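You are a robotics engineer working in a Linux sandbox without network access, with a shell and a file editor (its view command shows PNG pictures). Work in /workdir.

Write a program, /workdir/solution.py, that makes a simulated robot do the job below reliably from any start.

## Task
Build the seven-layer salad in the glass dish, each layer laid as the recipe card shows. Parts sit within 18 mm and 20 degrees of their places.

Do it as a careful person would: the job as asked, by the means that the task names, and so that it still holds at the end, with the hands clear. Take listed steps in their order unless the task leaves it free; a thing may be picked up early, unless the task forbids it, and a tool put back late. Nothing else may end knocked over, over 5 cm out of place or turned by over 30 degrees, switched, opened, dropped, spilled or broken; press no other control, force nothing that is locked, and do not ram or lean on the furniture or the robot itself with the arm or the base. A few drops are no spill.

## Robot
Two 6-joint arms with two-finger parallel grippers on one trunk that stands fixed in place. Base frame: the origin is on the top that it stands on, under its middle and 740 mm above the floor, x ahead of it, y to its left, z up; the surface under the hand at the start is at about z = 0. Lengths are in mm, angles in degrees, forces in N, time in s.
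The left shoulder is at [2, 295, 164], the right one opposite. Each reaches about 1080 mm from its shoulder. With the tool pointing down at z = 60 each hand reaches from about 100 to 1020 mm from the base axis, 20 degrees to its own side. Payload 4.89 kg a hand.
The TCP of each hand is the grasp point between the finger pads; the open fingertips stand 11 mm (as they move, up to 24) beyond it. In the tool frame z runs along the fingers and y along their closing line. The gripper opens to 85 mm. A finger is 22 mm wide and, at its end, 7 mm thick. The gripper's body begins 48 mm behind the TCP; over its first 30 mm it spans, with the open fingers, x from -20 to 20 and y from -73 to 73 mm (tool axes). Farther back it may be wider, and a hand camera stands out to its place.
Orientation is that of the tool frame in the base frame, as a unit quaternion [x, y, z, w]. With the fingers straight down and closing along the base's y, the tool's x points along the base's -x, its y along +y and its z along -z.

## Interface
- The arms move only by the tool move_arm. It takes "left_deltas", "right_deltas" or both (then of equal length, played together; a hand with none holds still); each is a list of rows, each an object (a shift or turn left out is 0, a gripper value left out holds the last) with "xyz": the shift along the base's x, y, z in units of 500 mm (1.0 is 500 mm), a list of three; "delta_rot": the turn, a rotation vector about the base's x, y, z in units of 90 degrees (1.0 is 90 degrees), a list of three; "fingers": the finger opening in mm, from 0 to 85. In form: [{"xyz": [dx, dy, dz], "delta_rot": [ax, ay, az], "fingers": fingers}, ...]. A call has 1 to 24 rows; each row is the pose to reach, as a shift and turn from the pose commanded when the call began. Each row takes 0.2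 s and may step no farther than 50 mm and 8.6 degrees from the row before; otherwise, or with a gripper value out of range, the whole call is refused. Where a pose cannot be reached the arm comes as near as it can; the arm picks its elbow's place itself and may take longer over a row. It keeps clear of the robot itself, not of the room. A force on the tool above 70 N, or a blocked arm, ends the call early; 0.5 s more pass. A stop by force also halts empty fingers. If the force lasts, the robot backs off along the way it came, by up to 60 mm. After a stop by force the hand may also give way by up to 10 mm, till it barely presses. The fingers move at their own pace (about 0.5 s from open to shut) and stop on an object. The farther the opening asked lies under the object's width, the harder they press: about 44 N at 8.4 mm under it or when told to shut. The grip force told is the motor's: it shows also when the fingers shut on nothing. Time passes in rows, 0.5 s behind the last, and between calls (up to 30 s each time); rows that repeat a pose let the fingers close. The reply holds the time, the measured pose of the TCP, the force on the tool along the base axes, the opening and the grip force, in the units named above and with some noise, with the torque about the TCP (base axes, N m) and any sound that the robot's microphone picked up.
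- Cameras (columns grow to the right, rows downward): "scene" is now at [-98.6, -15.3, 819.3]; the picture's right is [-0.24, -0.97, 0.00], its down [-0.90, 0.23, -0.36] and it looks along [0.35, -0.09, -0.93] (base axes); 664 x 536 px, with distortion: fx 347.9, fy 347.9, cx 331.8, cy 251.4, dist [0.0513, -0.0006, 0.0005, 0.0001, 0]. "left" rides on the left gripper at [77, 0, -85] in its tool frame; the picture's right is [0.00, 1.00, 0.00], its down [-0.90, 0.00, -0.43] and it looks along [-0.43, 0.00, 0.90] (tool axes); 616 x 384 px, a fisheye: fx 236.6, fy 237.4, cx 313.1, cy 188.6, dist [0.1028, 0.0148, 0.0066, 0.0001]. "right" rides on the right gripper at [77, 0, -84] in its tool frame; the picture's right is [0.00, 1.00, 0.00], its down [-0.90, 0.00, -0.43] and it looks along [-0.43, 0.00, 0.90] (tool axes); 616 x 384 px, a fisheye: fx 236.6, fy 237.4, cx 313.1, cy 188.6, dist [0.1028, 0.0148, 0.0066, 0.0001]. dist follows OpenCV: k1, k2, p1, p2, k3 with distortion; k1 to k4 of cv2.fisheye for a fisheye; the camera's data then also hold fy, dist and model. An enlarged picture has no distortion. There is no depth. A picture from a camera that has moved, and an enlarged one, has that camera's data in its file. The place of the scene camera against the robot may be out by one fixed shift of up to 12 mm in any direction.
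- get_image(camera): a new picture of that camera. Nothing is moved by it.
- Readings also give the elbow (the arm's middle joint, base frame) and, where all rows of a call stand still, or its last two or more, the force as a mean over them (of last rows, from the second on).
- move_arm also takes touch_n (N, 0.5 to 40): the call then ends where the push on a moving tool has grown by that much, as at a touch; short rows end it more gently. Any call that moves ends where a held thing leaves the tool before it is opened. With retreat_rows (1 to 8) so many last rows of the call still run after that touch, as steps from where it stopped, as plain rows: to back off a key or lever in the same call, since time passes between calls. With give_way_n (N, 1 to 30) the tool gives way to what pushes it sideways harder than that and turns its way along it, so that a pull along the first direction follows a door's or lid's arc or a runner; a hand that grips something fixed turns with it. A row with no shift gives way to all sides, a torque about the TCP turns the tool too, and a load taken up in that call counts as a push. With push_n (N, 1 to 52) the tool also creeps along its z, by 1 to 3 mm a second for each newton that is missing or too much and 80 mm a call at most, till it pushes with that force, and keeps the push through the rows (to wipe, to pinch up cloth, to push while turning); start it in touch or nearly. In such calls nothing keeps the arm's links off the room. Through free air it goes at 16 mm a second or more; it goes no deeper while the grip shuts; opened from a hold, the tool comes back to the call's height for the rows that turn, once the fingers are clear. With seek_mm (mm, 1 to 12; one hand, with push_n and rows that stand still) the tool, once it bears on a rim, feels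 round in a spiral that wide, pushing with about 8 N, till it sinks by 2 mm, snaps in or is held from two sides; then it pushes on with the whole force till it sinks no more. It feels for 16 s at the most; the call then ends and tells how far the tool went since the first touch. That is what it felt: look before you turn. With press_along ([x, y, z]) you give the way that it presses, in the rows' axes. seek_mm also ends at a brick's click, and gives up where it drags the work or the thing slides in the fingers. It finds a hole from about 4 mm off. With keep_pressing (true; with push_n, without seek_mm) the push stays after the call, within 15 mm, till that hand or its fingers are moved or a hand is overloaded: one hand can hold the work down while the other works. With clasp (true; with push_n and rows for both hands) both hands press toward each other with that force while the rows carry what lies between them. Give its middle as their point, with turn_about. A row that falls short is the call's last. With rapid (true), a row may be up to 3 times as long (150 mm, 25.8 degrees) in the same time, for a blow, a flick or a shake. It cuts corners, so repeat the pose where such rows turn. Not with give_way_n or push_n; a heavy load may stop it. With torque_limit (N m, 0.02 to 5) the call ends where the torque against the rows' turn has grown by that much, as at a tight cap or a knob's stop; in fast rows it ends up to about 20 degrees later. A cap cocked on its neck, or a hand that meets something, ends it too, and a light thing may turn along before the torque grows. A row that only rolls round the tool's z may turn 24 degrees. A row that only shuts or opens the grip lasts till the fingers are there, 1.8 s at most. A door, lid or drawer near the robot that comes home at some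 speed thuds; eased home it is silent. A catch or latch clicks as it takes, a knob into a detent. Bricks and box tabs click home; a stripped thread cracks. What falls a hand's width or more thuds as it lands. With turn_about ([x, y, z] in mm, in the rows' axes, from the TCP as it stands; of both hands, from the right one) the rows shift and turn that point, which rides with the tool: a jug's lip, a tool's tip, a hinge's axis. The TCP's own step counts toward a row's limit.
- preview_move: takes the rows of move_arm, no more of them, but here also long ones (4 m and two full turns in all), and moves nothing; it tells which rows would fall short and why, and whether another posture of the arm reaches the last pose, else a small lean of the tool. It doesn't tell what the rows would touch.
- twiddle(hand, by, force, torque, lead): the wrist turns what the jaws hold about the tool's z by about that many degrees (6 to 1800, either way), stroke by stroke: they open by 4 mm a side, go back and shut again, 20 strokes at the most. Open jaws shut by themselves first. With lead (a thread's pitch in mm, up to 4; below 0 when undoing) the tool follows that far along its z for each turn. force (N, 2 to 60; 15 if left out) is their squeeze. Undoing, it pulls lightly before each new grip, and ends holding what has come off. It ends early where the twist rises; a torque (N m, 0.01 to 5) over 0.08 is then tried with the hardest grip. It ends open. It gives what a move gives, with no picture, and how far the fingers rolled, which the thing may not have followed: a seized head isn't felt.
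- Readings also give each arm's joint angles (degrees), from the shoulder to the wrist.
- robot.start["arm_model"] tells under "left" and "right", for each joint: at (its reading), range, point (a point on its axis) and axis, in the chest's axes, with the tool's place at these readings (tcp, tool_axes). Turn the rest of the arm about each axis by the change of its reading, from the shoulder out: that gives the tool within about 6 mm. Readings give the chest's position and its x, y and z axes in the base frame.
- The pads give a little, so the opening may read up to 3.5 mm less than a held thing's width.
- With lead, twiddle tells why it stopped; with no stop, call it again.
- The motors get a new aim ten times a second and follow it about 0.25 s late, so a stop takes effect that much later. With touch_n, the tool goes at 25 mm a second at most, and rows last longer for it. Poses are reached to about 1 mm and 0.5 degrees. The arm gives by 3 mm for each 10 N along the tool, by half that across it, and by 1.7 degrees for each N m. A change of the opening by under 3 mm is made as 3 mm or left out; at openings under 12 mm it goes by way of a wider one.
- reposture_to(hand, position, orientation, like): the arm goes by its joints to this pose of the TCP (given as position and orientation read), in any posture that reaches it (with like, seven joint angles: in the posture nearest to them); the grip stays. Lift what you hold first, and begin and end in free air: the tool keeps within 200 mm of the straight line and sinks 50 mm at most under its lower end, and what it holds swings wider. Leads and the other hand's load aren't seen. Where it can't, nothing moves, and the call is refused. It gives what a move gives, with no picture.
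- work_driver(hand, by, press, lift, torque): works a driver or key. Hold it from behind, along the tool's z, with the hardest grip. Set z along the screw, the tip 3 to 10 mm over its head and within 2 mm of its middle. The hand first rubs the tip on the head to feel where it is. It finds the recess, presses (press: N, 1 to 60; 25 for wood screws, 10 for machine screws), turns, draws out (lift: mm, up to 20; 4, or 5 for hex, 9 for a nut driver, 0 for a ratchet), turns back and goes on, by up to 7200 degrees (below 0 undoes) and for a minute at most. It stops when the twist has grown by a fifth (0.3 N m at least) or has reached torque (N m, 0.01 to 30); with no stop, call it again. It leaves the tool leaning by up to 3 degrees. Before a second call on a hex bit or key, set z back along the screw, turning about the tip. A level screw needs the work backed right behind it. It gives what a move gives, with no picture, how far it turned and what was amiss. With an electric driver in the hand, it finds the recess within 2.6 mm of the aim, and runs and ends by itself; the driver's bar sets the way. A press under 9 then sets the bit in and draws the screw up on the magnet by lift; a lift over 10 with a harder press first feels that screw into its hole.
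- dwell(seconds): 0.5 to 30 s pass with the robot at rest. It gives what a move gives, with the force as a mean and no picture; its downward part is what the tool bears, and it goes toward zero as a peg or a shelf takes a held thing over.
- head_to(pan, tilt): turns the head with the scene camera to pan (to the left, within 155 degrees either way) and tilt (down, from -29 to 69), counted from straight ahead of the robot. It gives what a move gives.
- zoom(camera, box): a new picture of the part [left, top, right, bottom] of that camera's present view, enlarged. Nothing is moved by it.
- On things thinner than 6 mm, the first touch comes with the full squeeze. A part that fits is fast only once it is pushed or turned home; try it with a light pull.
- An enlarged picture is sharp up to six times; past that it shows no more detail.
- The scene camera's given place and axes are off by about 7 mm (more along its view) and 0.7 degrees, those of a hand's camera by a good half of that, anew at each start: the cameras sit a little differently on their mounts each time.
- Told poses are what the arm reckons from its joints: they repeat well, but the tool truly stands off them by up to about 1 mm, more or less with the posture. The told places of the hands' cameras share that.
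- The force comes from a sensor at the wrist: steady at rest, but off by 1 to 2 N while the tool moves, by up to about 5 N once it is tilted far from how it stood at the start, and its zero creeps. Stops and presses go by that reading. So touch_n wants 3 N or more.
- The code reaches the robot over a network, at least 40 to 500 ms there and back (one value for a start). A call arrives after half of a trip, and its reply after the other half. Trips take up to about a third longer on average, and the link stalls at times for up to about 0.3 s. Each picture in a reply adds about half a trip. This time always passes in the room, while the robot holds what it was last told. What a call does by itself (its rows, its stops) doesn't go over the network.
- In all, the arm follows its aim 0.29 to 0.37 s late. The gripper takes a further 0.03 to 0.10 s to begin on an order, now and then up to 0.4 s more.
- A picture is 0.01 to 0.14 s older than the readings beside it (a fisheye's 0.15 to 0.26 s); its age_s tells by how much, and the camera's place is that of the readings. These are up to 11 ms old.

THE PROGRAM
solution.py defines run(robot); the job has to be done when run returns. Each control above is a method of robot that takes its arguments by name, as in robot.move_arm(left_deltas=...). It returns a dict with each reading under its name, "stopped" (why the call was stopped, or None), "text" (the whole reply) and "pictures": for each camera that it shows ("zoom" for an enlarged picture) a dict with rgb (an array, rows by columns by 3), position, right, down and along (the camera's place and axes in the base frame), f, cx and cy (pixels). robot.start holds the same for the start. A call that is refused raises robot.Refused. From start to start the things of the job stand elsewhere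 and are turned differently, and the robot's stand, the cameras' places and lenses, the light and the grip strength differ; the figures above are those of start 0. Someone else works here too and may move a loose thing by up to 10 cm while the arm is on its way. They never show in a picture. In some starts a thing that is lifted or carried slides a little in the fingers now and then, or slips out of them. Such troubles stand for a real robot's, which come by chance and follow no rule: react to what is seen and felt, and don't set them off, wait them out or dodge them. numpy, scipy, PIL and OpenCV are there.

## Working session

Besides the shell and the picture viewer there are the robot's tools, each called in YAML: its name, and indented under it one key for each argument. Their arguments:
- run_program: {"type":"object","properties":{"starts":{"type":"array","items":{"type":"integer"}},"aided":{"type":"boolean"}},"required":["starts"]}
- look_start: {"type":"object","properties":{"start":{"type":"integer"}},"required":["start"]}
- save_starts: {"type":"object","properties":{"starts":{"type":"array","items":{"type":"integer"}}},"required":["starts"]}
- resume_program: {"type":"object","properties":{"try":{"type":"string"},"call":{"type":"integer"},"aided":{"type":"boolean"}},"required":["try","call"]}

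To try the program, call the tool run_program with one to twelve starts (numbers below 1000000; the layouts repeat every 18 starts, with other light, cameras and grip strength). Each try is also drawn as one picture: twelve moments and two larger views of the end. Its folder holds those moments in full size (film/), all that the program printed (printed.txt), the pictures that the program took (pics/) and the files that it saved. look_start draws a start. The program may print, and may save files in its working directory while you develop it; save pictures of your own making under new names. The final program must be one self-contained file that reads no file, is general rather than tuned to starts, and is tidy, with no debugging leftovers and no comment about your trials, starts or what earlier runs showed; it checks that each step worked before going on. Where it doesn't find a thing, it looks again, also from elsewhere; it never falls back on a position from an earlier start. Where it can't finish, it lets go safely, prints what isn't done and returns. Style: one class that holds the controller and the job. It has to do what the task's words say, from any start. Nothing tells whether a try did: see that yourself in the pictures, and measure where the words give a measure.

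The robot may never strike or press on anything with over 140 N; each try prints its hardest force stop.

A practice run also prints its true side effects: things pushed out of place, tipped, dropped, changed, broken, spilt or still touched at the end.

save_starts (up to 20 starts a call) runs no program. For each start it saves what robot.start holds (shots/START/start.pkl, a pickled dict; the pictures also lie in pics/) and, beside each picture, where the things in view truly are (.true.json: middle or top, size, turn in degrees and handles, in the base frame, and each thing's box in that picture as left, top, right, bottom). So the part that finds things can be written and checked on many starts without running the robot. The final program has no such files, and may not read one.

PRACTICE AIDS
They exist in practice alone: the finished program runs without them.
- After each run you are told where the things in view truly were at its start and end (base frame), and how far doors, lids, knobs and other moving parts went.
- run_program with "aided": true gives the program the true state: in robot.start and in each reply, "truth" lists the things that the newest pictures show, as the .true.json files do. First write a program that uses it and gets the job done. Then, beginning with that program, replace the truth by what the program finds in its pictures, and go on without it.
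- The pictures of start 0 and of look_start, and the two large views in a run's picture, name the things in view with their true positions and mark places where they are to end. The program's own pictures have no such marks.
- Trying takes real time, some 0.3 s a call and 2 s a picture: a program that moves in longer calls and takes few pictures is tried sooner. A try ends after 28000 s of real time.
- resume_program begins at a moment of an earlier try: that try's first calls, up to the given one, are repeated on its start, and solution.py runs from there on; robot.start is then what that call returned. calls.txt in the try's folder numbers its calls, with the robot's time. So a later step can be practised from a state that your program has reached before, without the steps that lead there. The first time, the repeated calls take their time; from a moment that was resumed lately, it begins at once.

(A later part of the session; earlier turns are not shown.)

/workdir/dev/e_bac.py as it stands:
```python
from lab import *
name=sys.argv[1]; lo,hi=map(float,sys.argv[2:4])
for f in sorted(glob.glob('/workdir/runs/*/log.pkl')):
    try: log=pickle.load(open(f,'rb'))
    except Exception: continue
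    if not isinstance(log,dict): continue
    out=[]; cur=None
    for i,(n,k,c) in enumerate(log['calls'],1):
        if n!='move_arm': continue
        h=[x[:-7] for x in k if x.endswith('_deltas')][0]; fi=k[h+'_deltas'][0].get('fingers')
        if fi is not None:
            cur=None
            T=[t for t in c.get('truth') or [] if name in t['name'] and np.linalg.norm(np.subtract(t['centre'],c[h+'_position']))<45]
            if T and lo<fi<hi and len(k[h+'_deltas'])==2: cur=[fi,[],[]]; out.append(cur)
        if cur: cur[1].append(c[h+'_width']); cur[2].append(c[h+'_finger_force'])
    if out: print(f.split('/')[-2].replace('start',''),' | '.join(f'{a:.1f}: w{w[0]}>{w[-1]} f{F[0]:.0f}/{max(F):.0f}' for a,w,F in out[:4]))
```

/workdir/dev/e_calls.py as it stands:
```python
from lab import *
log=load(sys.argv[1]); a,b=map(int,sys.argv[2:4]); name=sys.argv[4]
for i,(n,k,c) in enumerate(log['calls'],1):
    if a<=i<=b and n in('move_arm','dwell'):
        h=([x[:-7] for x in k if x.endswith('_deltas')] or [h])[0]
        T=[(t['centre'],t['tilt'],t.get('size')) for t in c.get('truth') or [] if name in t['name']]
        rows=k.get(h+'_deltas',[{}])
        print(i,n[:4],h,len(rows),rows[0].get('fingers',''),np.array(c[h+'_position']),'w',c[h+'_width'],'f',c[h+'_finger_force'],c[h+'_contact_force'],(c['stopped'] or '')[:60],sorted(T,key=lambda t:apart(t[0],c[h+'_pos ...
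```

run_program:
  starts: [1069,1079,1080,1081,1082,1083,1084,1085,1087,1097,1105,1115]
  aided: true

```text
start 1069: the program ran to its end; ended at 647 s after 468 calls; force stops 0; side effects: none; picture: runs/032_start1069/film.png
truly, at the start (base frame, mm): glass dish middle [259.0, -26.0, 40.0], turned -10.0 degrees; iceberg slab middle [427.0, 229.0, 22.0], turned -67.0 degrees; cauliflower slice middle [414.0, 93.0, 18.0], turned 77.0 degrees; cauliflower slice middle [285.0, 136.0, 18.0], turned 10.0 degrees; onion slice middle [399.0, -187.0, 17.0], turned 141.0 degrees; onion slice middle [225.0, -207.0, 17.0], turned 97.0 degrees; celery stick middle [338.0, 257.0, 18.0], turned -91.0 degrees; celery stick middle [270.0, 333.0, 18.0], turned -107.0 degrees; pea pod middle [246.0, -296.0, 18.0], turned -96.0 degrees; pea pod middle [263.0, -347.0, 18.0], turned -76.0 degrees; pea pod middle [322.0, -231.0, 18.0], turned 179.0 degrees; cheddar slice middle [399.0, -355.0, 16.0], turned -91.0 degrees; bacon rasher middle [272.0, -460.0, 12.0], turned 7.0 degrees; bacon rasher middle [177.0, 287.0, 11.0], turned 45.0 degrees; recipe card middle [594.0, -45.0, 133.0], turned -90.0 degrees; prep board middle [329.0, 209.0, 6.0], turned -90.0 degrees
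truly, at the end (base frame, mm): glass dish middle [259.0, -26.0, 40.0], turned -10.0 degrees; iceberg slab middle [259.0, -27.0, 16.0], turned -10.0 degrees; cauliflower slice middle [294.0, -32.0, 32.0], turned -11.0 degrees; cauliflower slice middle [224.0, -20.0, 32.0], turned -11.0 degrees; onion slice middle [294.0, -32.0, 42.0], turned 131.0 degrees; onion slice middle [223.0, -20.0, 42.0], turned 86.0 degrees; celery stick middle [255.0, -43.0, 53.0], turned -10.0 degrees; celery stick middle [260.0, -6.0, 53.0], turned 171.0 degrees; pea pod middle [300.0, -35.0, 64.0], turned -10.0 degrees; pea pod middle [259.0, -27.0, 64.0], turned -10.0 degrees; cheddar slice middle [259.0, -27.0, 74.0], turned -10.0 degrees; bacon rasher middle [260.0, -7.0, 82.0], turned -9.0 degrees; bacon rasher middle [255.0, -45.0, 82.0], turned -10.0 degrees
Setback: the pea pod is no longer where it was seen.
Setback: the left hand has no free grip on the bacon.

start 1079: the program ran to its end; ended at 730 s after 588 calls; force stops 0; side effects: none; picture: runs/032_start1079/film.png
truly, at the start (base frame, mm): glass dish middle [281.0, 115.0, 40.0], turned -90.0 degrees; iceberg slab middle [411.0, 480.0, 22.0], turned 64.0 degrees; cauliflower slice middle [354.0, 280.0, 18.0], turned -106.0 degrees; cauliflower slice middle [237.0, 289.0, 18.0], turned 164.0 degrees; onion slice middle [395.0, -91.0, 17.0], turned -95.0 degrees; onion slice middle [311.0, -97.0, 17.0], turned 63.0 degrees; celery stick middle [323.0, 418.0, 18.0], turned -88.0 degrees; celery stick middle [253.0, 409.0, 18.0], turned -91.0 degrees; pea pod middle [251.0, -157.0, 18.0], turned -101.0 degrees; pea pod middle [248.0, -297.0, 18.0], turned -37.0 degrees; pea pod middle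 [320.0, -15.0, 6.0], turned -94.0 degrees; cheddar slice middle [437.0, -236.0, 15.0], turned -13.0 degrees; bacon rasher middle [324.0, -223.0, 16.0], turned -94.0 degrees; bacon rasher middle [182.0, 474.0, 4.0], turned 94.0 degrees; recipe card middle [595.0, 89.0, 133.0], turned -90.0 degrees; prep board middle [317.0, 369.0, 6.0], turned -87.0 degrees
truly, at the end (base frame, mm): glass dish middle [281.0, 115.0, 40.0], turned -90.0 degrees; iceberg slab middle [282.0, 114.0, 16.0], turned 90.0 degrees; cauliflower slice middle [280.0, 150.0, 32.0], turned -92.0 degrees; cauliflower slice middle [280.0, 80.0, 32.0], turned -92.0 degrees; onion slice middle [281.0, 151.0, 42.0], turned -95.0 degrees; celery stick middle [264.0, 114.0, 53.0], turned -90.0 degrees; celery stick middle [299.0, 115.0, 53.0], turned -91.0 degrees; pea pod middle [279.0, 73.0, 64.0], turned -91.0 degrees; pea pod middle [284.0, 112.0, 64.0], turned -90.0 degrees; pea pod middle [282.0, 158.0, 64.0], turned -90.0 degrees; cheddar slice middle [281.0, 115.0, 74.0], turned 90.0 degrees; bacon rasher middle [263.0, 116.0, 82.0], turned -90.0 degrees; bacon rasher middle [299.0, 115.0, 82.0], turned -90.0 degrees
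Setback: the onion is no longer where it was seen.
Setback: the right hand has no free grip on the bacon.

start 1080: the program ran to its end; ended at 639 s after 465 calls; force stops 0; side effects: none; picture: runs/032_start1080/film.png
truly, at the start (base frame, mm): glass dish middle [295.0, -99.0, 40.0], turned 160.0 degrees; iceberg slab middle [421.0, 281.0, 22.0], turned -70.0 degrees; cauliflower slice middle [370.0, 52.0, 18.0], turned 67.0 degrees; cauliflower slice middle [271.0, 56.0, 18.0], turned -111.0 degrees; onion slice middle [422.0, -232.0, 17.0], turned 1.0 degrees; onion slice middle [261.0, -249.0, 17.0], turned 60.0 degrees; celery stick middle [315.0, 193.0, 18.0], turned -91.0 degrees; celery stick middle [274.0, 277.0, 18.0], turned -89.0 degrees; pea pod middle [401.0, -441.0, 18.0], turned 177.0 degrees; pea pod middle [236.0, -374.0, 18.0], turned -57.0 degrees; pea pod middle [244.0, -458.0, 18.0], turned -80.0 degrees; cheddar slice middle [416.0, -329.0, 16.0], turned 160.0 degrees; bacon rasher middle [323.0, -410.0, 16.0], turned -89.0 degrees; bacon rasher middle [167.0, 154.0, 12.0], turned -172.0 degrees; recipe card middle [587.0, -51.0, 133.0], turned -94.0 degrees; prep board middle [318.0, -365.0, 6.0], turned -90.0 degrees
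truly, at the end (base frame, mm): glass dish middle [295.0, -99.0, 40.0], turned 160.0 degrees; iceberg slab middle [295.0, -100.0, 16.0], turned -19.0 degrees; onion slice middle [330.0, -111.0, 42.0], turned 12.0 degrees; onion slice middle [262.0, -88.0, 42.0], turned 37.0 degrees; celery stick middle [289.0, -116.0, 53.0], turned -19.0 degrees; celery stick middle [302.0, -83.0, 53.0], turned -20.0 degrees; pea pod middle [335.0, -113.0, 64.0], turned -20.0 degrees; pea pod middle [256.0, -85.0, 64.0], turned -20.0 degrees; pea pod middle [295.0, -100.0, 64.0], turned -20.0 degrees; cheddar slice middle [296.0, -99.0, 74.0], turned 160.0 degrees; bacon rasher middle [301.0, -83.0, 82.0], turned -20.0 degrees; bacon rasher middle [289.0, -116.0, 82.0], turned 160.0 degrees
Setback: the onion slipped out.
Setback: the fingers missed the pea pod.

start 1081: the program ran to its end; ended at 562 s after 450 calls; force stops 0; side effects: none; picture: runs/032_start1081/film.png
truly, at the start (base frame, mm): glass dish middle [230.0, 125.0, 40.0], turned -29.0 degrees; iceberg slab middle [405.0, 488.0, 21.0], turned 85.0 degrees; cauliflower slice middle [368.0, 291.0, 18.0], turned -98.0 degrees; cauliflower slice middle [304.0, 387.0, 18.0], turned 90.0 degrees; onion slice middle [395.0, -123.0, 17.0], turned -36.0 degrees; onion slice middle [264.0, -47.0, 17.0], turned -106.0 degrees; celery stick middle [306.0, 507.0, 18.0], turned -84.0 degrees; celery stick middle [242.0, 453.0, 18.0], turned -84.0 degrees; pea pod middle [299.0, -116.0, 18.0], turned -73.0 degrees; pea pod middle [243.0, -146.0, 18.0], turned -179.0 degrees; pea pod middle [245.0, -248.0, 18.0], turned -80.0 degrees; cheddar slice middle [359.0, -227.0, 16.0], turned -171.0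 degrees; bacon rasher middle [318.0, -303.0, 12.0], turned 172.0 degrees; bacon rasher middle [162.0, 287.0, 13.0], turned 5.0 degrees; recipe card middle [569.0, 130.0, 133.0], turned -96.0 degrees; prep board middle [318.0, -154.0, 6.0], turned -90.0 degrees
truly, at the end (base frame, mm): glass dish middle [230.0, 125.0, 40.0], turned -29.0 degrees; iceberg slab middle [231.0, 125.0, 16.0], turned 151.0 degrees; cauliflower slice middle [199.0, 142.0, 32.0], turned -28.0 degrees; cauliflower slice middle [263.0, 108.0, 32.0], turned -31.0 degrees; onion slice middle [198.0, 144.0, 42.0], turned -136.0 degrees; celery stick middle [223.0, 109.0, 53.0], turned -29.0 degrees; celery stick middle [240.0, 142.0, 53.0], turned -30.0 degrees; pea pod middle [194.0, 146.0, 64.0], turned -30.0 degrees; pea pod middle [267.0, 105.0, 64.0], turned -30.0 degrees; pea pod middle [230.0, 125.0, 64.0], turned -29.0 degrees; cheddar slice middle [231.0, 124.0, 74.0], turned 151.0 degrees; bacon rasher middle [221.0, 110.0, 82.0], turned 150.0 degrees; bacon rasher middle [230.0, 147.0, 82.0], turned -30.0 degrees

start 1082: the program ran to its end; ended at 656 s after 462 calls; force stops 0; side effects: none; picture: runs/032_start1082/film.png
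truly, at the start (base frame, mm): glass dish middle [342.0, 22.0, 40.0], turned -177.0 degrees; iceberg slab middle [431.0, 341.0, 22.0], turned 51.0 degrees; cauliflower slice middle [383.0, 153.0, 18.0], turned -34.0 degrees; cauliflower slice middle [246.0, 135.0, 18.0], turned 13.0 degrees; onion slice middle [402.0, -127.0, 17.0], turned -160.0 degrees; onion slice middle [309.0, -136.0, 17.0], turned -21.0 degrees; celery stick middle [324.0, 314.0, 18.0], turned -90.0 degrees; celery stick middle [269.0, 306.0, 18.0], turned -88.0 degrees; pea pod middle [238.0, -250.0, 18.0], turned -92.0 degrees; pea pod middle [242.0, -304.0, 18.0], turned -84.0 degrees; pea pod middle [246.0, -358.0, 18.0], turned -76.0 degrees; cheddar slice middle [432.0, -281.0, 15.0], turned -76.0 degrees; bacon rasher middle [332.0, -403.0, 15.0], turned -87.0 degrees; bacon rasher middle [101.0, 133.0, 4.0], turned -149.0 degrees; recipe card middle [587.0, -10.0, 133.0], turned -90.0 degrees; prep board middle [316.0, 265.0, 6.0], turned -89.0 degrees
truly, at the end (base frame, mm): glass dish middle [343.0, 22.0, 40.0], turned -177.0 degrees; iceberg slab middle [343.0, 22.0, 16.0], turned 4.0 degrees; cauliflower slice middle [308.0, 20.0, 32.0], turned 1.0 degrees; cauliflower slice middle [379.0, 24.0, 32.0], turned 4.0 degrees; onion slice middle [306.0, 20.0, 42.0], turned -18.0 degrees; celery stick middle [344.0, 4.0, 53.0], turned -177.0 degrees; celery stick middle [343.0, 39.0, 53.0], turned -177.0 degrees; pea pod middle [302.0, 19.0, 64.0], turned 3.0 degrees; pea pod middle [385.0, 24.0, 64.0], turned 3.0 degrees; pea pod middle [343.0, 23.0, 64.0], turned 3.0 degrees; cheddar slice middle [343.0, 23.0, 74.0], turned 4.0 degrees; bacon rasher middle [343.0, 40.0, 82.0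], turned -177.0 degrees; bacon rasher middle [344.0, 5.0, 82.0], turned -176.0 degrees
Setback: the cheddar is no longer where it was seen.

start 1083: the program ran to its end; ended at 713 s after 444 calls; force stops 0; side effects: none; picture: runs/032_start1083/film.png
truly, at the start (base frame, mm): glass dish middle [289.0, 5.0, 40.0], turned -90.0 degrees; iceberg slab middle [437.0, 331.0, 22.0], turned -32.0 degrees; cauliflower slice middle [384.0, 150.0, 18.0], turned 159.0 degrees; cauliflower slice middle [289.0, 153.0, 18.0], turned -161.0 degrees; onion slice middle [441.0, -191.0, 14.0], turned -78.0 degrees; onion slice middle [330.0, -154.0, 17.0], turned 65.0 degrees; celery stick middle [328.0, 318.0, 18.0], turned -91.0 degrees; celery stick middle [273.0, 312.0, 18.0], turned -89.0 degrees; pea pod middle [226.0, -389.0, 18.0], turned 71.0 degrees; pea pod middle [245.0, -297.0, 18.0], turned -89.0 degrees; pea pod middle [270.0, -219.0, 18.0], turned -3.0 degrees; cheddar slice middle [437.0, -322.0, 15.0], turned -112.0 degrees; bacon rasher middle [324.0, -304.0, 16.0], turned -90.0 degrees; bacon rasher middle [89.0, 158.0, 4.0], turned 105.0 degrees; recipe card middle [593.0, -11.0, 133.0], turned -92.0 degrees; prep board middle [319.0, -258.0, 6.0], turned -91.0 degrees
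truly, at the end (base frame, mm): glass dish middle [289.0, 5.0, 40.0], turned -90.0 degrees; iceberg slab middle [290.0, 5.0, 16.0], turned -90.0 degrees; cauliflower slice middle [289.0, 37.0, 32.0], turned -92.0 degrees; cauliflower slice middle [289.0, -31.0, 32.0], turned -89.0 degrees; onion slice middle [289.0, -31.0, 42.0], turned -77.0 degrees; onion slice middle [289.0, 41.0, 42.0], turned 106.0 degrees; celery stick middle [272.0, 4.0, 53.0], turned -90.0 degrees; celery stick middle [308.0, 5.0, 53.0], turned -90.0 degrees; pea pod middle [290.0, 4.0, 64.0], turned -90.0 degrees; pea pod middle [290.0, -37.0, 64.0], turned -89.0 degrees; pea pod middle [288.0, 47.0, 64.0], turned -90.0 degrees; cheddar slice middle [291.0, 4.0, 74.0], turned -90.0 degrees; bacon rasher middle [308.0, 4.0, 82.0], turned -90.0 degrees; bacon rasher middle [272.0, 4.0, 82.0], turned 90.0 degrees

start 1084: the program ran to its end; ended at 716 s after 497 calls; force stops 0; side effects: salad cheddar1 is still touched; picture: runs/032_start1084/film.png
truly, at the start (base frame, mm): glass dish middle [174.0, -84.0, 40.0], turned 1.0 degrees; iceberg slab middle [355.0, 306.0, 21.0], turned 147.0 degrees; cauliflower slice middle [313.0, 80.0, 18.0], turned 156.0 degrees; cauliflower slice middle [198.0, 82.0, 18.0], turned -52.0 degrees; onion slice middle [373.0, -252.0, 17.0], turned -122.0 degrees; onion slice middle [247.0, -214.0, 13.0], turned -18.0 degrees; celery stick middle [253.0, 235.0, 18.0], turned -81.0 degrees; celery stick middle [200.0, 220.0, 18.0], turned -79.0 degrees; pea pod middle [191.0, -349.0, 18.0], turned -97.0 degrees; pea pod middle [218.0, -429.0, 18.0], turned 20.0 degrees; pea pod middle [238.0, -504.0, 18.0], turned 63.0 degrees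; cheddar slice middle [352.0, -377.0, 16.0], turned -118.0 degrees; bacon rasher middle [269.0, -410.0, 16.0], turned -90.0 degrees; bacon rasher middle [76.0, 209.0, 4.0], turned 110.0 degrees; recipe card middle [537.0, -70.0, 133.0], turned -86.0 degrees; prep board middle [252.0, 187.0, 6.0], turned -80.0 degrees
truly, at the end (base frame, mm): glass dish middle [174.0, -84.0, 40.0], turned 1.0 degrees; iceberg slab middle [174.0, -84.0, 16.0], turned -180.0 degrees; cauliflower slice middle [138.0, -85.0, 32.0], turned 0.0 degrees; onion slice middle [210.0, -83.0, 42.0], turned -122.0 degrees; onion slice middle [139.0, -85.0, 42.0], turned 23.0 degrees; celery stick middle [175.0, -102.0, 53.0], turned 1.0 degrees; celery stick middle [175.0, -67.0, 53.0], turned 1.0 degrees; pea pod middle [132.0, -85.0, 64.0], turned 2.0 degrees; pea pod middle [218.0, -83.0, 64.0], turned 1.0 degrees; pea pod middle [174.0, -85.0, 64.0], turned 1.0 degrees; cheddar slice middle [-421.0, -259.0, 281.0], turned -35.0 degrees; bacon rasher middle [269.0, -410.0, 16.0], turned -90.0 degrees; bacon rasher middle [76.0, 209.0, 4.0], turned 110.0 degrees
Setback: the cheddar slipped out.
Setback: the cheddar is not where it was seen.
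Setback: the cheddar is not where it was seen.
Setback: the cheddar is no longer where it was seen.
Setback: the two views of the cheddar do not agree.
Setback: the cheddar is not where it was seen.
Setback: the cheddar is not where it was seen.
Setback: the two views of the cheddar do not agree.
Setback: the two views of the cheddar do not agree.
Setback: the two views of the cheddar do not agree.
Setback: the two views of the cheddar do not agree.
Not done: the cheddar layer and those above it.

start 1085: the program ran to its end; ended at 568 s after 444 calls; force stops 0; side effects: none; picture: runs/032_start1085/film.png
truly, at the start (base frame, mm): glass dish middle [292.0, -61.0, 40.0], turned 15.0 degrees; iceberg slab middle [438.0, 307.0, 22.0], turned 82.0 degrees; cauliflower slice middle [429.0, 73.0, 18.0], turned 50.0 degrees; cauliflower slice middle [241.0, 93.0, 18.0], turned -104.0 degrees; onion slice middle [402.0, -239.0, 17.0], turned -67.0 degrees; onion slice middle [266.0, -278.0, 17.0], turned 141.0 degrees; celery stick middle [351.0, 118.0, 18.0], turned -94.0 degrees; celery stick middle [266.0, 229.0, 18.0], turned 75.0 degrees; pea pod middle [256.0, -345.0, 18.0], turned -102.0 degrees; pea pod middle [416.0, -378.0, 18.0], turned 15.0 degrees; pea pod middle [262.0, -483.0, 18.0], turned -8.0 degrees; cheddar slice middle [419.0, -490.0, 16.0], turned 145.0 degrees; bacon rasher middle [329.0, -411.0, 16.0], turned -95.0 degrees; bacon rasher middle [49.0, 250.0, 4.0], turned -52.0 degrees; recipe card middle [594.0, -39.0, 133.0], turned -92.0 degrees; prep board middle [327.0, -366.0, 6.0], turned -96.0 degrees
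truly, at the end (base frame, mm): glass dish middle [292.0, -61.0, 40.0], turned 15.0 degrees; iceberg slab middle [291.0, -61.0, 16.0], turned 14.0 degrees; cauliflower slice middle [258.0, -70.0, 32.0], turned 13.0 degrees; onion slice middle [326.0, -52.0, 42.0], turned -52.0 degrees; onion slice middle [256.0, -69.0, 42.0], turned 155.0 degrees; celery stick middle [286.0, -44.0, 53.0], turned -165.0 degrees; celery stick middle [296.0, -78.0, 53.0], turned 15.0 degrees; pea pod middle [333.0, -51.0, 64.0], turned 15.0 degrees; pea pod middle [251.0, -75.0, 64.0], turned 15.0 degrees; pea pod middle [291.0, -60.0, 64.0], turned 15.0 degrees; cheddar slice middle [290.0, -60.0, 74.0], turned -165.0 degrees; bacon rasher middle [285.0, -43.0, 82.0], turned -165.0 degrees; bacon rasher middle [296.0, -78.0, 82.0], turned 15.0 degrees

start 1087: the program ran to its end; ended at 726 s after 458 calls; force stops 0; side effects: none; picture: runs/032_start1087/film.png
truly, at the start (base frame, mm): glass dish middle [259.0, -26.0, 40.0], turned -10.0 degrees; iceberg slab middle [427.0, 229.0, 22.0], turned -67.0 degrees; cauliflower slice middle [414.0, 93.0, 18.0], turned 77.0 degrees; cauliflower slice middle [285.0, 136.0, 18.0], turned 10.0 degrees; onion slice middle [399.0, -187.0, 17.0], turned 141.0 degrees; onion slice middle [225.0, -207.0, 17.0], turned 97.0 degrees; celery stick middle [338.0, 257.0, 18.0], turned -91.0 degrees; celery stick middle [270.0, 333.0, 18.0], turned -107.0 degrees; pea pod middle [246.0, -296.0, 18.0], turned -96.0 degrees; pea pod middle [263.0, -347.0, 18.0], turned -76.0 degrees; pea pod middle [322.0, -231.0, 18.0], turned 179.0 degrees; cheddar slice middle [399.0, -355.0, 16.0], turned -91.0 degrees; bacon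 rasher middle [272.0, -460.0, 12.0], turned 7.0 degrees; bacon rasher middle [177.0, 287.0, 11.0], turned 45.0 degrees; recipe card middle [594.0, -45.0, 133.0], turned -90.0 degrees; prep board middle [319.0, -310.0, 6.0], turned -90.0 degrees
truly, at the end (base frame, mm): glass dish middle [259.0, -26.0, 40.0], turned -10.0 degrees; iceberg slab middle [260.0, -27.0, 16.0], turned -11.0 degrees; cauliflower slice middle [224.0, -20.0, 32.0], turned -11.0 degrees; cauliflower slice middle [294.0, -32.0, 32.0], turned -11.0 degrees; onion slice middle [294.0, -33.0, 42.0], turned 131.0 degrees; onion slice middle [223.0, -19.0, 42.0], turned 87.0 degrees; celery stick middle [256.0, -44.0, 53.0], turned -10.0 degrees; celery stick middle [263.0, -7.0, 53.0], turned 171.0 degrees; pea pod middle [300.0, -34.0, 64.0], turned -9.0 degrees; pea pod middle [258.0, -27.0, 64.0], turned -9.0 degrees; cheddar slice middle [258.0, -27.0, 74.0], turned -10.0 degrees; bacon rasher middle [261.0, -9.0, 82.0], turned -9.0 degrees; bacon rasher middle [256.0, -45.0, 82.0], turned -9.0 degrees
Setback: the left hand has no free grip on the bacon.

start 1097: the program ran to its end; ended at 737 s after 556 calls; force stops 0; side effects: none; picture: runs/032_start1097/film.png
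truly, at the start (base frame, mm): glass dish middle [281.0, 115.0, 40.0], turned -90.0 degrees; iceberg slab middle [411.0, 480.0, 22.0], turned 64.0 degrees; cauliflower slice middle [354.0, 280.0, 18.0], turned -106.0 degrees; cauliflower slice middle [237.0, 289.0, 18.0], turned 164.0 degrees; onion slice middle [395.0, -91.0, 17.0], turned -95.0 degrees; onion slice middle [311.0, -97.0, 17.0], turned 63.0 degrees; celery stick middle [323.0, 418.0, 18.0], turned -88.0 degrees; celery stick middle [253.0, 409.0, 18.0], turned -91.0 degrees; pea pod middle [251.0, -157.0, 18.0], turned -101.0 degrees; pea pod middle [248.0, -297.0, 18.0], turned -37.0 degrees; pea pod middle [320.0, -15.0, 6.0], turned -94.0 degrees; cheddar slice middle [437.0, -236.0, 15.0], turned -13.0 degrees; bacon rasher middle [324.0, -223.0, 16.0], turned -94.0 degrees; bacon rasher middle [182.0, 474.0, 4.0], turned 94.0 degrees; recipe card middle [595.0, 89.0, 133.0], turned -90.0 degrees; prep board middle [317.0, 369.0, 6.0], turned -87.0 degrees
truly, at the end (base frame, mm): glass dish middle [281.0, 115.0, 40.0], turned -90.0 degrees; iceberg slab middle [283.0, 115.0, 16.0], turned 88.0 degrees; cauliflower slice middle [281.0, 149.0, 32.0], turned -93.0 degrees; cauliflower slice middle [282.0, 79.0, 32.0], turned -92.0 degrees; onion slice middle [281.0, 79.0, 42.0], turned -95.0 degrees; celery stick middle [266.0, 116.0, 53.0], turned -90.0 degrees; celery stick middle [299.0, 113.0, 53.0], turned -90.0 degrees; pea pod middle [281.0, 72.0, 64.0], turned -90.0 degrees; pea pod middle [282.0, 113.0, 64.0], turned -90.0 degrees; pea pod middle [281.0, 157.0, 64.0], turned -90.0 degrees; cheddar slice middle [279.0, 117.0, 74.0], turned 90.0 degrees; bacon rasher middle [264.0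, 115.0, 82.0], turned -90.0 degrees; bacon rasher middle [299.0, 115.0, 82.0], turned 90.0 degrees
Setback: the right hand has no free grip on the bacon.

start 1105: the program ran to its end; ended at 588 s after 475 calls; force stops 0; side effects: none; picture: runs/032_start1105/film.png
truly, at the start (base frame, mm): glass dish middle [259.0, -26.0, 40.0], turned -10.0 degrees; iceberg slab middle [427.0, 229.0, 22.0], turned -67.0 degrees; cauliflower slice middle [414.0, 93.0, 18.0], turned 77.0 degrees; cauliflower slice middle [285.0, 136.0, 18.0], turned 10.0 degrees; onion slice middle [399.0, -187.0, 17.0], turned 141.0 degrees; onion slice middle [225.0, -207.0, 17.0], turned 97.0 degrees; celery stick middle [338.0, 257.0, 18.0], turned -91.0 degrees; celery stick middle [270.0, 333.0, 18.0], turned -107.0 degrees; pea pod middle [246.0, -296.0, 18.0], turned -96.0 degrees; pea pod middle [263.0, -347.0, 18.0], turned -76.0 degrees; pea pod middle [322.0, -231.0, 18.0], turned 179.0 degrees; cheddar slice middle [399.0, -355.0, 16.0], turned -91.0 degrees; bacon rasher middle [272.0, -460.0, 12.0], turned 7.0 degrees; bacon rasher middle [177.0, 287.0, 11.0], turned 45.0 degrees; recipe card middle [594.0, -45.0, 133.0], turned -90.0 degrees; prep board middle [319.0, -310.0, 6.0], turned -90.0 degrees
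truly, at the end (base frame, mm): glass dish middle [259.0, -26.0, 40.0], turned -10.0 degrees; iceberg slab middle [260.0, -26.0, 16.0], turned -11.0 degrees; cauliflower slice middle [224.0, -19.0, 32.0], turned -11.0 degrees; cauliflower slice middle [294.0, -32.0, 32.0], turned -11.0 degrees; onion slice middle [294.0, -32.0, 42.0], turned 131.0 degrees; onion slice middle [223.0, -19.0, 42.0], turned 87.0 degrees; celery stick middle [256.0, -43.0, 53.0], turned -10.0 degrees; celery stick middle [262.0, -8.0, 53.0], turned 170.0 degrees; pea pod middle [298.0, -34.0, 64.0], turned -10.0 degrees; pea pod middle [259.0, -26.0, 64.0], turned -10.0 degrees; cheddar slice middle [259.0, -26.0, 74.0], turned -10.0 degrees; bacon rasher middle [261.0, -8.0, 82.0], turned -10.0 degrees; bacon rasher middle [256.0, -45.0, 82.0], turned -10.0 degrees
Setback: the left hand has no free grip on the bacon.

start 1115: the program ran to its end; ended at 886 s after 560 calls; force stops 0; side effects: none; picture: runs/032_start1115/film.png
truly, at the start (base frame, mm): glass dish middle [281.0, 115.0, 40.0], turned -90.0 degrees; iceberg slab middle [411.0, 480.0, 22.0], turned 64.0 degrees; cauliflower slice middle [354.0, 280.0, 18.0], turned -106.0 degrees; cauliflower slice middle [237.0, 289.0, 18.0], turned 164.0 degrees; onion slice middle [396.0, -91.0, 17.0], turned -95.0 degrees; onion slice middle [311.0, -97.0, 17.0], turned 63.0 degrees; celery stick middle [323.0, 418.0, 18.0], turned -88.0 degrees; celery stick middle [252.0, 409.0, 18.0], turned -91.0 degrees; pea pod middle [251.0, -157.0, 18.0], turned -101.0 degrees; pea pod middle [248.0, -297.0, 18.0], turned -37.0 degrees; pea pod middle [320.0, -15.0, 6.0], turned -94.0 degrees; cheddar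 slice middle [437.0, -236.0, 15.0], turned -13.0 degrees; bacon rasher middle [324.0, -222.0, 16.0], turned -94.0 degrees; bacon rasher middle [182.0, 474.0, 4.0], turned 94.0 degrees; recipe card middle [595.0, 89.0, 133.0], turned -90.0 degrees; prep board middle [317.0, 370.0, 6.0], turned -87.0 degrees
truly, at the end (base frame, mm): glass dish middle [281.0, 115.0, 40.0], turned -90.0 degrees; iceberg slab middle [281.0, 114.0, 16.0], turned 90.0 degrees; cauliflower slice middle [280.0, 154.0, 32.0], turned -91.0 degrees; cauliflower slice middle [281.0, 78.0, 32.0], turned -91.0 degrees; celery stick middle [263.0, 113.0, 53.0], turned -91.0 degrees; celery stick middle [299.0, 115.0, 53.0], turned -91.0 degrees; pea pod middle [281.0, 72.0, 64.0], turned -90.0 degrees; pea pod middle [281.0, 114.0, 64.0], turned -90.0 degrees; pea pod middle [281.0, 156.0, 64.0], turned -90.0 degrees; cheddar slice middle [281.0, 114.0, 74.0], turned 90.0 degrees; bacon rasher middle [262.0, 111.0, 82.0], turned -90.0 degrees; bacon rasher middle [299.0, 114.0, 82.0], turned 90.0 degrees
Setback: the right hand has no free grip on the bacon.
```

```bash
cd /workdir/dev; grep -n "cheddar" ../runs/032_start1084/trace.txt | head -5 | cut -c1-150; python3 e_calls.py 032_start1084 366 402 cheddar | cut -c1-170; python3 e_bac.py cheddar 45 53 | tail -12;  python3 e_bac.py bacon 8 20 | tail -11
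```

```text
138: 379   540 == cheddar right [ 352.7 -377.9   16.    61.8    0.    -0. ]
144: 395   560   SETBACK RuntimeError('the cheddar slipped out')
145: 397   568     MOVED cheddar slice [352.0, -377.0, 132.0] -118.0 0 -> [-378.0, -250.0, 283.0] -41.0 1 tcp [ 351.6 -377.3  150. ] -> [-377.7 -250.8
146: 398   569     MOVED cheddar slice [-378.0, -250.0, 283.0] -41.0 1 -> [-421.0, -259.0, 282.0] -35.0 0 tcp [-377.7 -250.8  300.4] -> [-420.6 -260. 
147: 400   573 == cheddar left [ 351.8 -377.5   16.    61.8    0.     0. ]
366 move left 3  [174.4 -84.9 150.7] w 14.7 f 21.8 [0.1, 0.0, -0.4]  [([352.0, -377.0, 16.0], 0, [120.0, 56.0, 8.0])]
367 move left 12  [174.9 -83.9  96. ] w 14.7 f 22.2 [0.0, 0.0, -0.1]  [([352.0, -377.0, 16.0], 0, [120.0, 56.0, 8.0])]
369 move left 6  [174.8 -85.1  87. ] w 14.7 f 21.7 [0.1, -0.3, 0.0]  [([352.0, -377.0, 16.0], 0, [120.0, 56.0, 8.0])]
370 move left 2 20.37444791799906 [174.7 -85.1  85.8] w 20.0 f 0.0 [-0.2, 0.0, -0.1]  [([352.0, -377.0, 16.0], 0, [120.0, 56.0, 8.0])]
371 move left 3  [174.5 -84.7  98.6] w 20.0 f 0.1 [0.2, 0.2, -0.6]  [([352.0, -377.0, 16.0], 0, [120.0, 56.0, 8.0])]
372 move left 4  [174.3 -85.1 158.2] w 20.0 f 0.0 [-0.3, 0.0, -0.5]  [([352.0, -377.0, 16.0], 0, [120.0, 56.0, 8.0])]
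374 move left 2  [173.5 -48.7 185. ] w 20.0 f 0.1 [-0.4, -0.7, -0.7]  [([352.0, -377.0, 16.0], 0, [120.0, 56.0, 8.0])]
377 move left 21  [ 40.  163.2 300.2] w 20.0 f 0.2 [0.0, 0.0, -0.6]  [([352.0, -377.0, 16.0], 0, [120.0, 56.0, 8.0])]
378 move left 12  [-419.8  259.6  300.1] w 20.0 f 0.1 [-0.2, 0.4, -0.4]  [([352.0, -377.0, 16.0], 0, [120.0, 56.0, 8.0])]
379 move right 16 85.0 [ 200.3 -169.6  299.7] w 85.1 f 0.1 [-0.6, -0.3, -0.4]  [([352.0, -377.0, 16.0], 0, [120.0, 56.0, 8.0])]
381 move right 9  [ 408.  -379.6  135.2] w 85.1 f 0.1 [-0.4, -0.2, -0.4]  [([352.0, -377.0, 16.0], 0, [120.0, 56.0, 8.0])]
384 move right 4  [ 318.8 -332.2  134.8] w 85.1 f 0.1 [0.1, -0.6, -0.3]  [([352.0, -377.0, 16.0], 0, [120.0, 56.0, 8.0])]
387 move right 3 76.0 [ 352.4 -377.7   79.1] w 76.5 f 0.1 [-0.2, 0.1, -0.2]  [([352.0, -377.0, 16.0], 0, [120.0, 56.0, 8.0])]
389 move right 8  [ 352.4 -377.5   46.4] w 76.5 f 0.1 [0.0, -0.3, 0.1]  [([352.0, -377.0, 16.0], 0, [120.0, 56.0, 8.0])]
390 move right 6  [ 351.6 -377.6   34. ] w 76.5 f 0.0 [-0.1, -0.3, 0.0]  [([352.0, -377.0, 16.0], 0, [120.0, 56.0, 8.0])]
391 move right 2 55.099999999999994 [ 351.6 -377.7   34. ] w 55.7 f 1.1 [-0.2, -0.2, -0.1]  [([352.0, -377.0, 16.0], 0, [120.0, 56.0, 8.0])]
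392 move right 2 50.3 [ 351.7 -377.7   33.7] w 51.2 f 0.5 [-0.8, -0.2, -0.7] stopped in row 2 (right hand): the held thing left the tool; [([352.0, -377.0, 16.0], 0, [120
393 dwel right 1  [ 351.7 -377.7   33.6] w 50.9 f 1.2 [-0.7, -0.4, -0.5]  [([352.0, -377.0, 16.0], 0, [120.0, 56.0, 8.0])]
394 move right 3  [ 351.7 -377.6   48.4] w 50.9 f 0.3 [-0.4, -0.7, -1.1]  [([352.0, -377.0, 31.0], 0, [120.0, 56.0, 8.0])]
395 dwel right 1  [ 351.7 -377.6   48.3] w 50.9 f 0.6 [-0.5, -0.7, -1.2]  [([352.0, -377.0, 31.0], 0, [120.0, 56.0, 8.0])]
396 move right 7  [ 351.6 -377.3  150. ] w 50.9 f 0.5 [-0.2, -0.7, -1.1]  [([352.0, -377.0, 132.0], 0, [120.0, 56.0, 8.0])]
398 move right 21  [-377.7 -250.8  300.4] w 50.9 f 0.6 [-0.6, -0.7, -1.1]  [([-378.0, -250.0, 283.0], 1, [120.0, 56.0, 8.0])]
399 move right 2  [-420.6 -260.   299.4] w 50.9 f 1.2 [-0.2, -0.2, -1.1]  [([-421.0, -259.0, 282.0], 0, [120.0, 56.0, 8.0])]
400 move left 16 85.0 [199.4 170.3 299.2] w 85.1 f 0.0 [-0.6, 0.0, -0.6]  [([-420.0, -259.0, 282.0], 0, [120.0, 56.0, 8.0])]
402 move left 15  [ 407.9 -379.8  136. ] w 85.1 f 0.1 [-0.7, 0.3, -0.2]  [([-421.0, -259.0, 282.0], 0, [120.0, 56.0, 8.0])]
032_1069 50.3: w48.3>47.9 f4/4
032_1079 50.3: w51.5>51.1 f2/2
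032_1080 50.3: w51.1>50.8 f2/2
032_1081 50.3: w50.3>50.0 f3/3
032_1082 50.3: w51.2>50.8 f1/1
032_1083 50.3: w51.3>51.3 f2/2
032_1084 50.3: w51.2>50.9 f0/1
032_1085 50.3: w51.1>50.8 f2/2
032_1087 50.3: w50.9>50.9 f2/2
032_1097 50.3: w49.2>49.2 f2/3
032_1105 50.3: w51.4>51.1 f2/2
032_1115 50.3: w50.4>50.4 f2/2
032_1069 18.4: w20.1>20.1 f9/10 | 18.4: w20.1>20.1 f7/8
032_1079 17.6: w19.9>19.9 f8/9 | 17.6: w20.3>20.3 f8/9 | 17.6: w19.9>19.9 f10/10
032_1080 17.2: w20.1>20.1 f10/11 | 17.2: w20.1>20.1 f9/10
032_1081 17.6: w20.0>20.0 f9/10 | 17.6: w20.0>20.0 f8/10
032_1082 16.5: w19.5>19.5 f12/12 | 16.5: w19.5>19.5 f12/12
032_1083 18.0: w20.0>20.0 f7/7 | 18.0: w20.0>20.0 f7/10
032_1085 16.7: w19.9>19.9 f11/11 | 16.7: w19.9>19.9 f10/10
032_1087 17.5: w20.5>20.5 f8/9 | 17.5: w19.8>19.8 f7/8
032_1097 17.9: w20.0>20.0 f6/7 | 17.9: w20.5>20.0 f9/10 | 17.9: w20.0>20.0 f8/8
032_1105 17.3: w19.9>19.9 f9/9 | 17.3: w19.9>19.9 f9/9
032_1115 16.7: w20.0>20.0 f11/11 | 16.7: w20.0>20.0 f9/10 | 16.7: w20.0>20.0 f11/11
```

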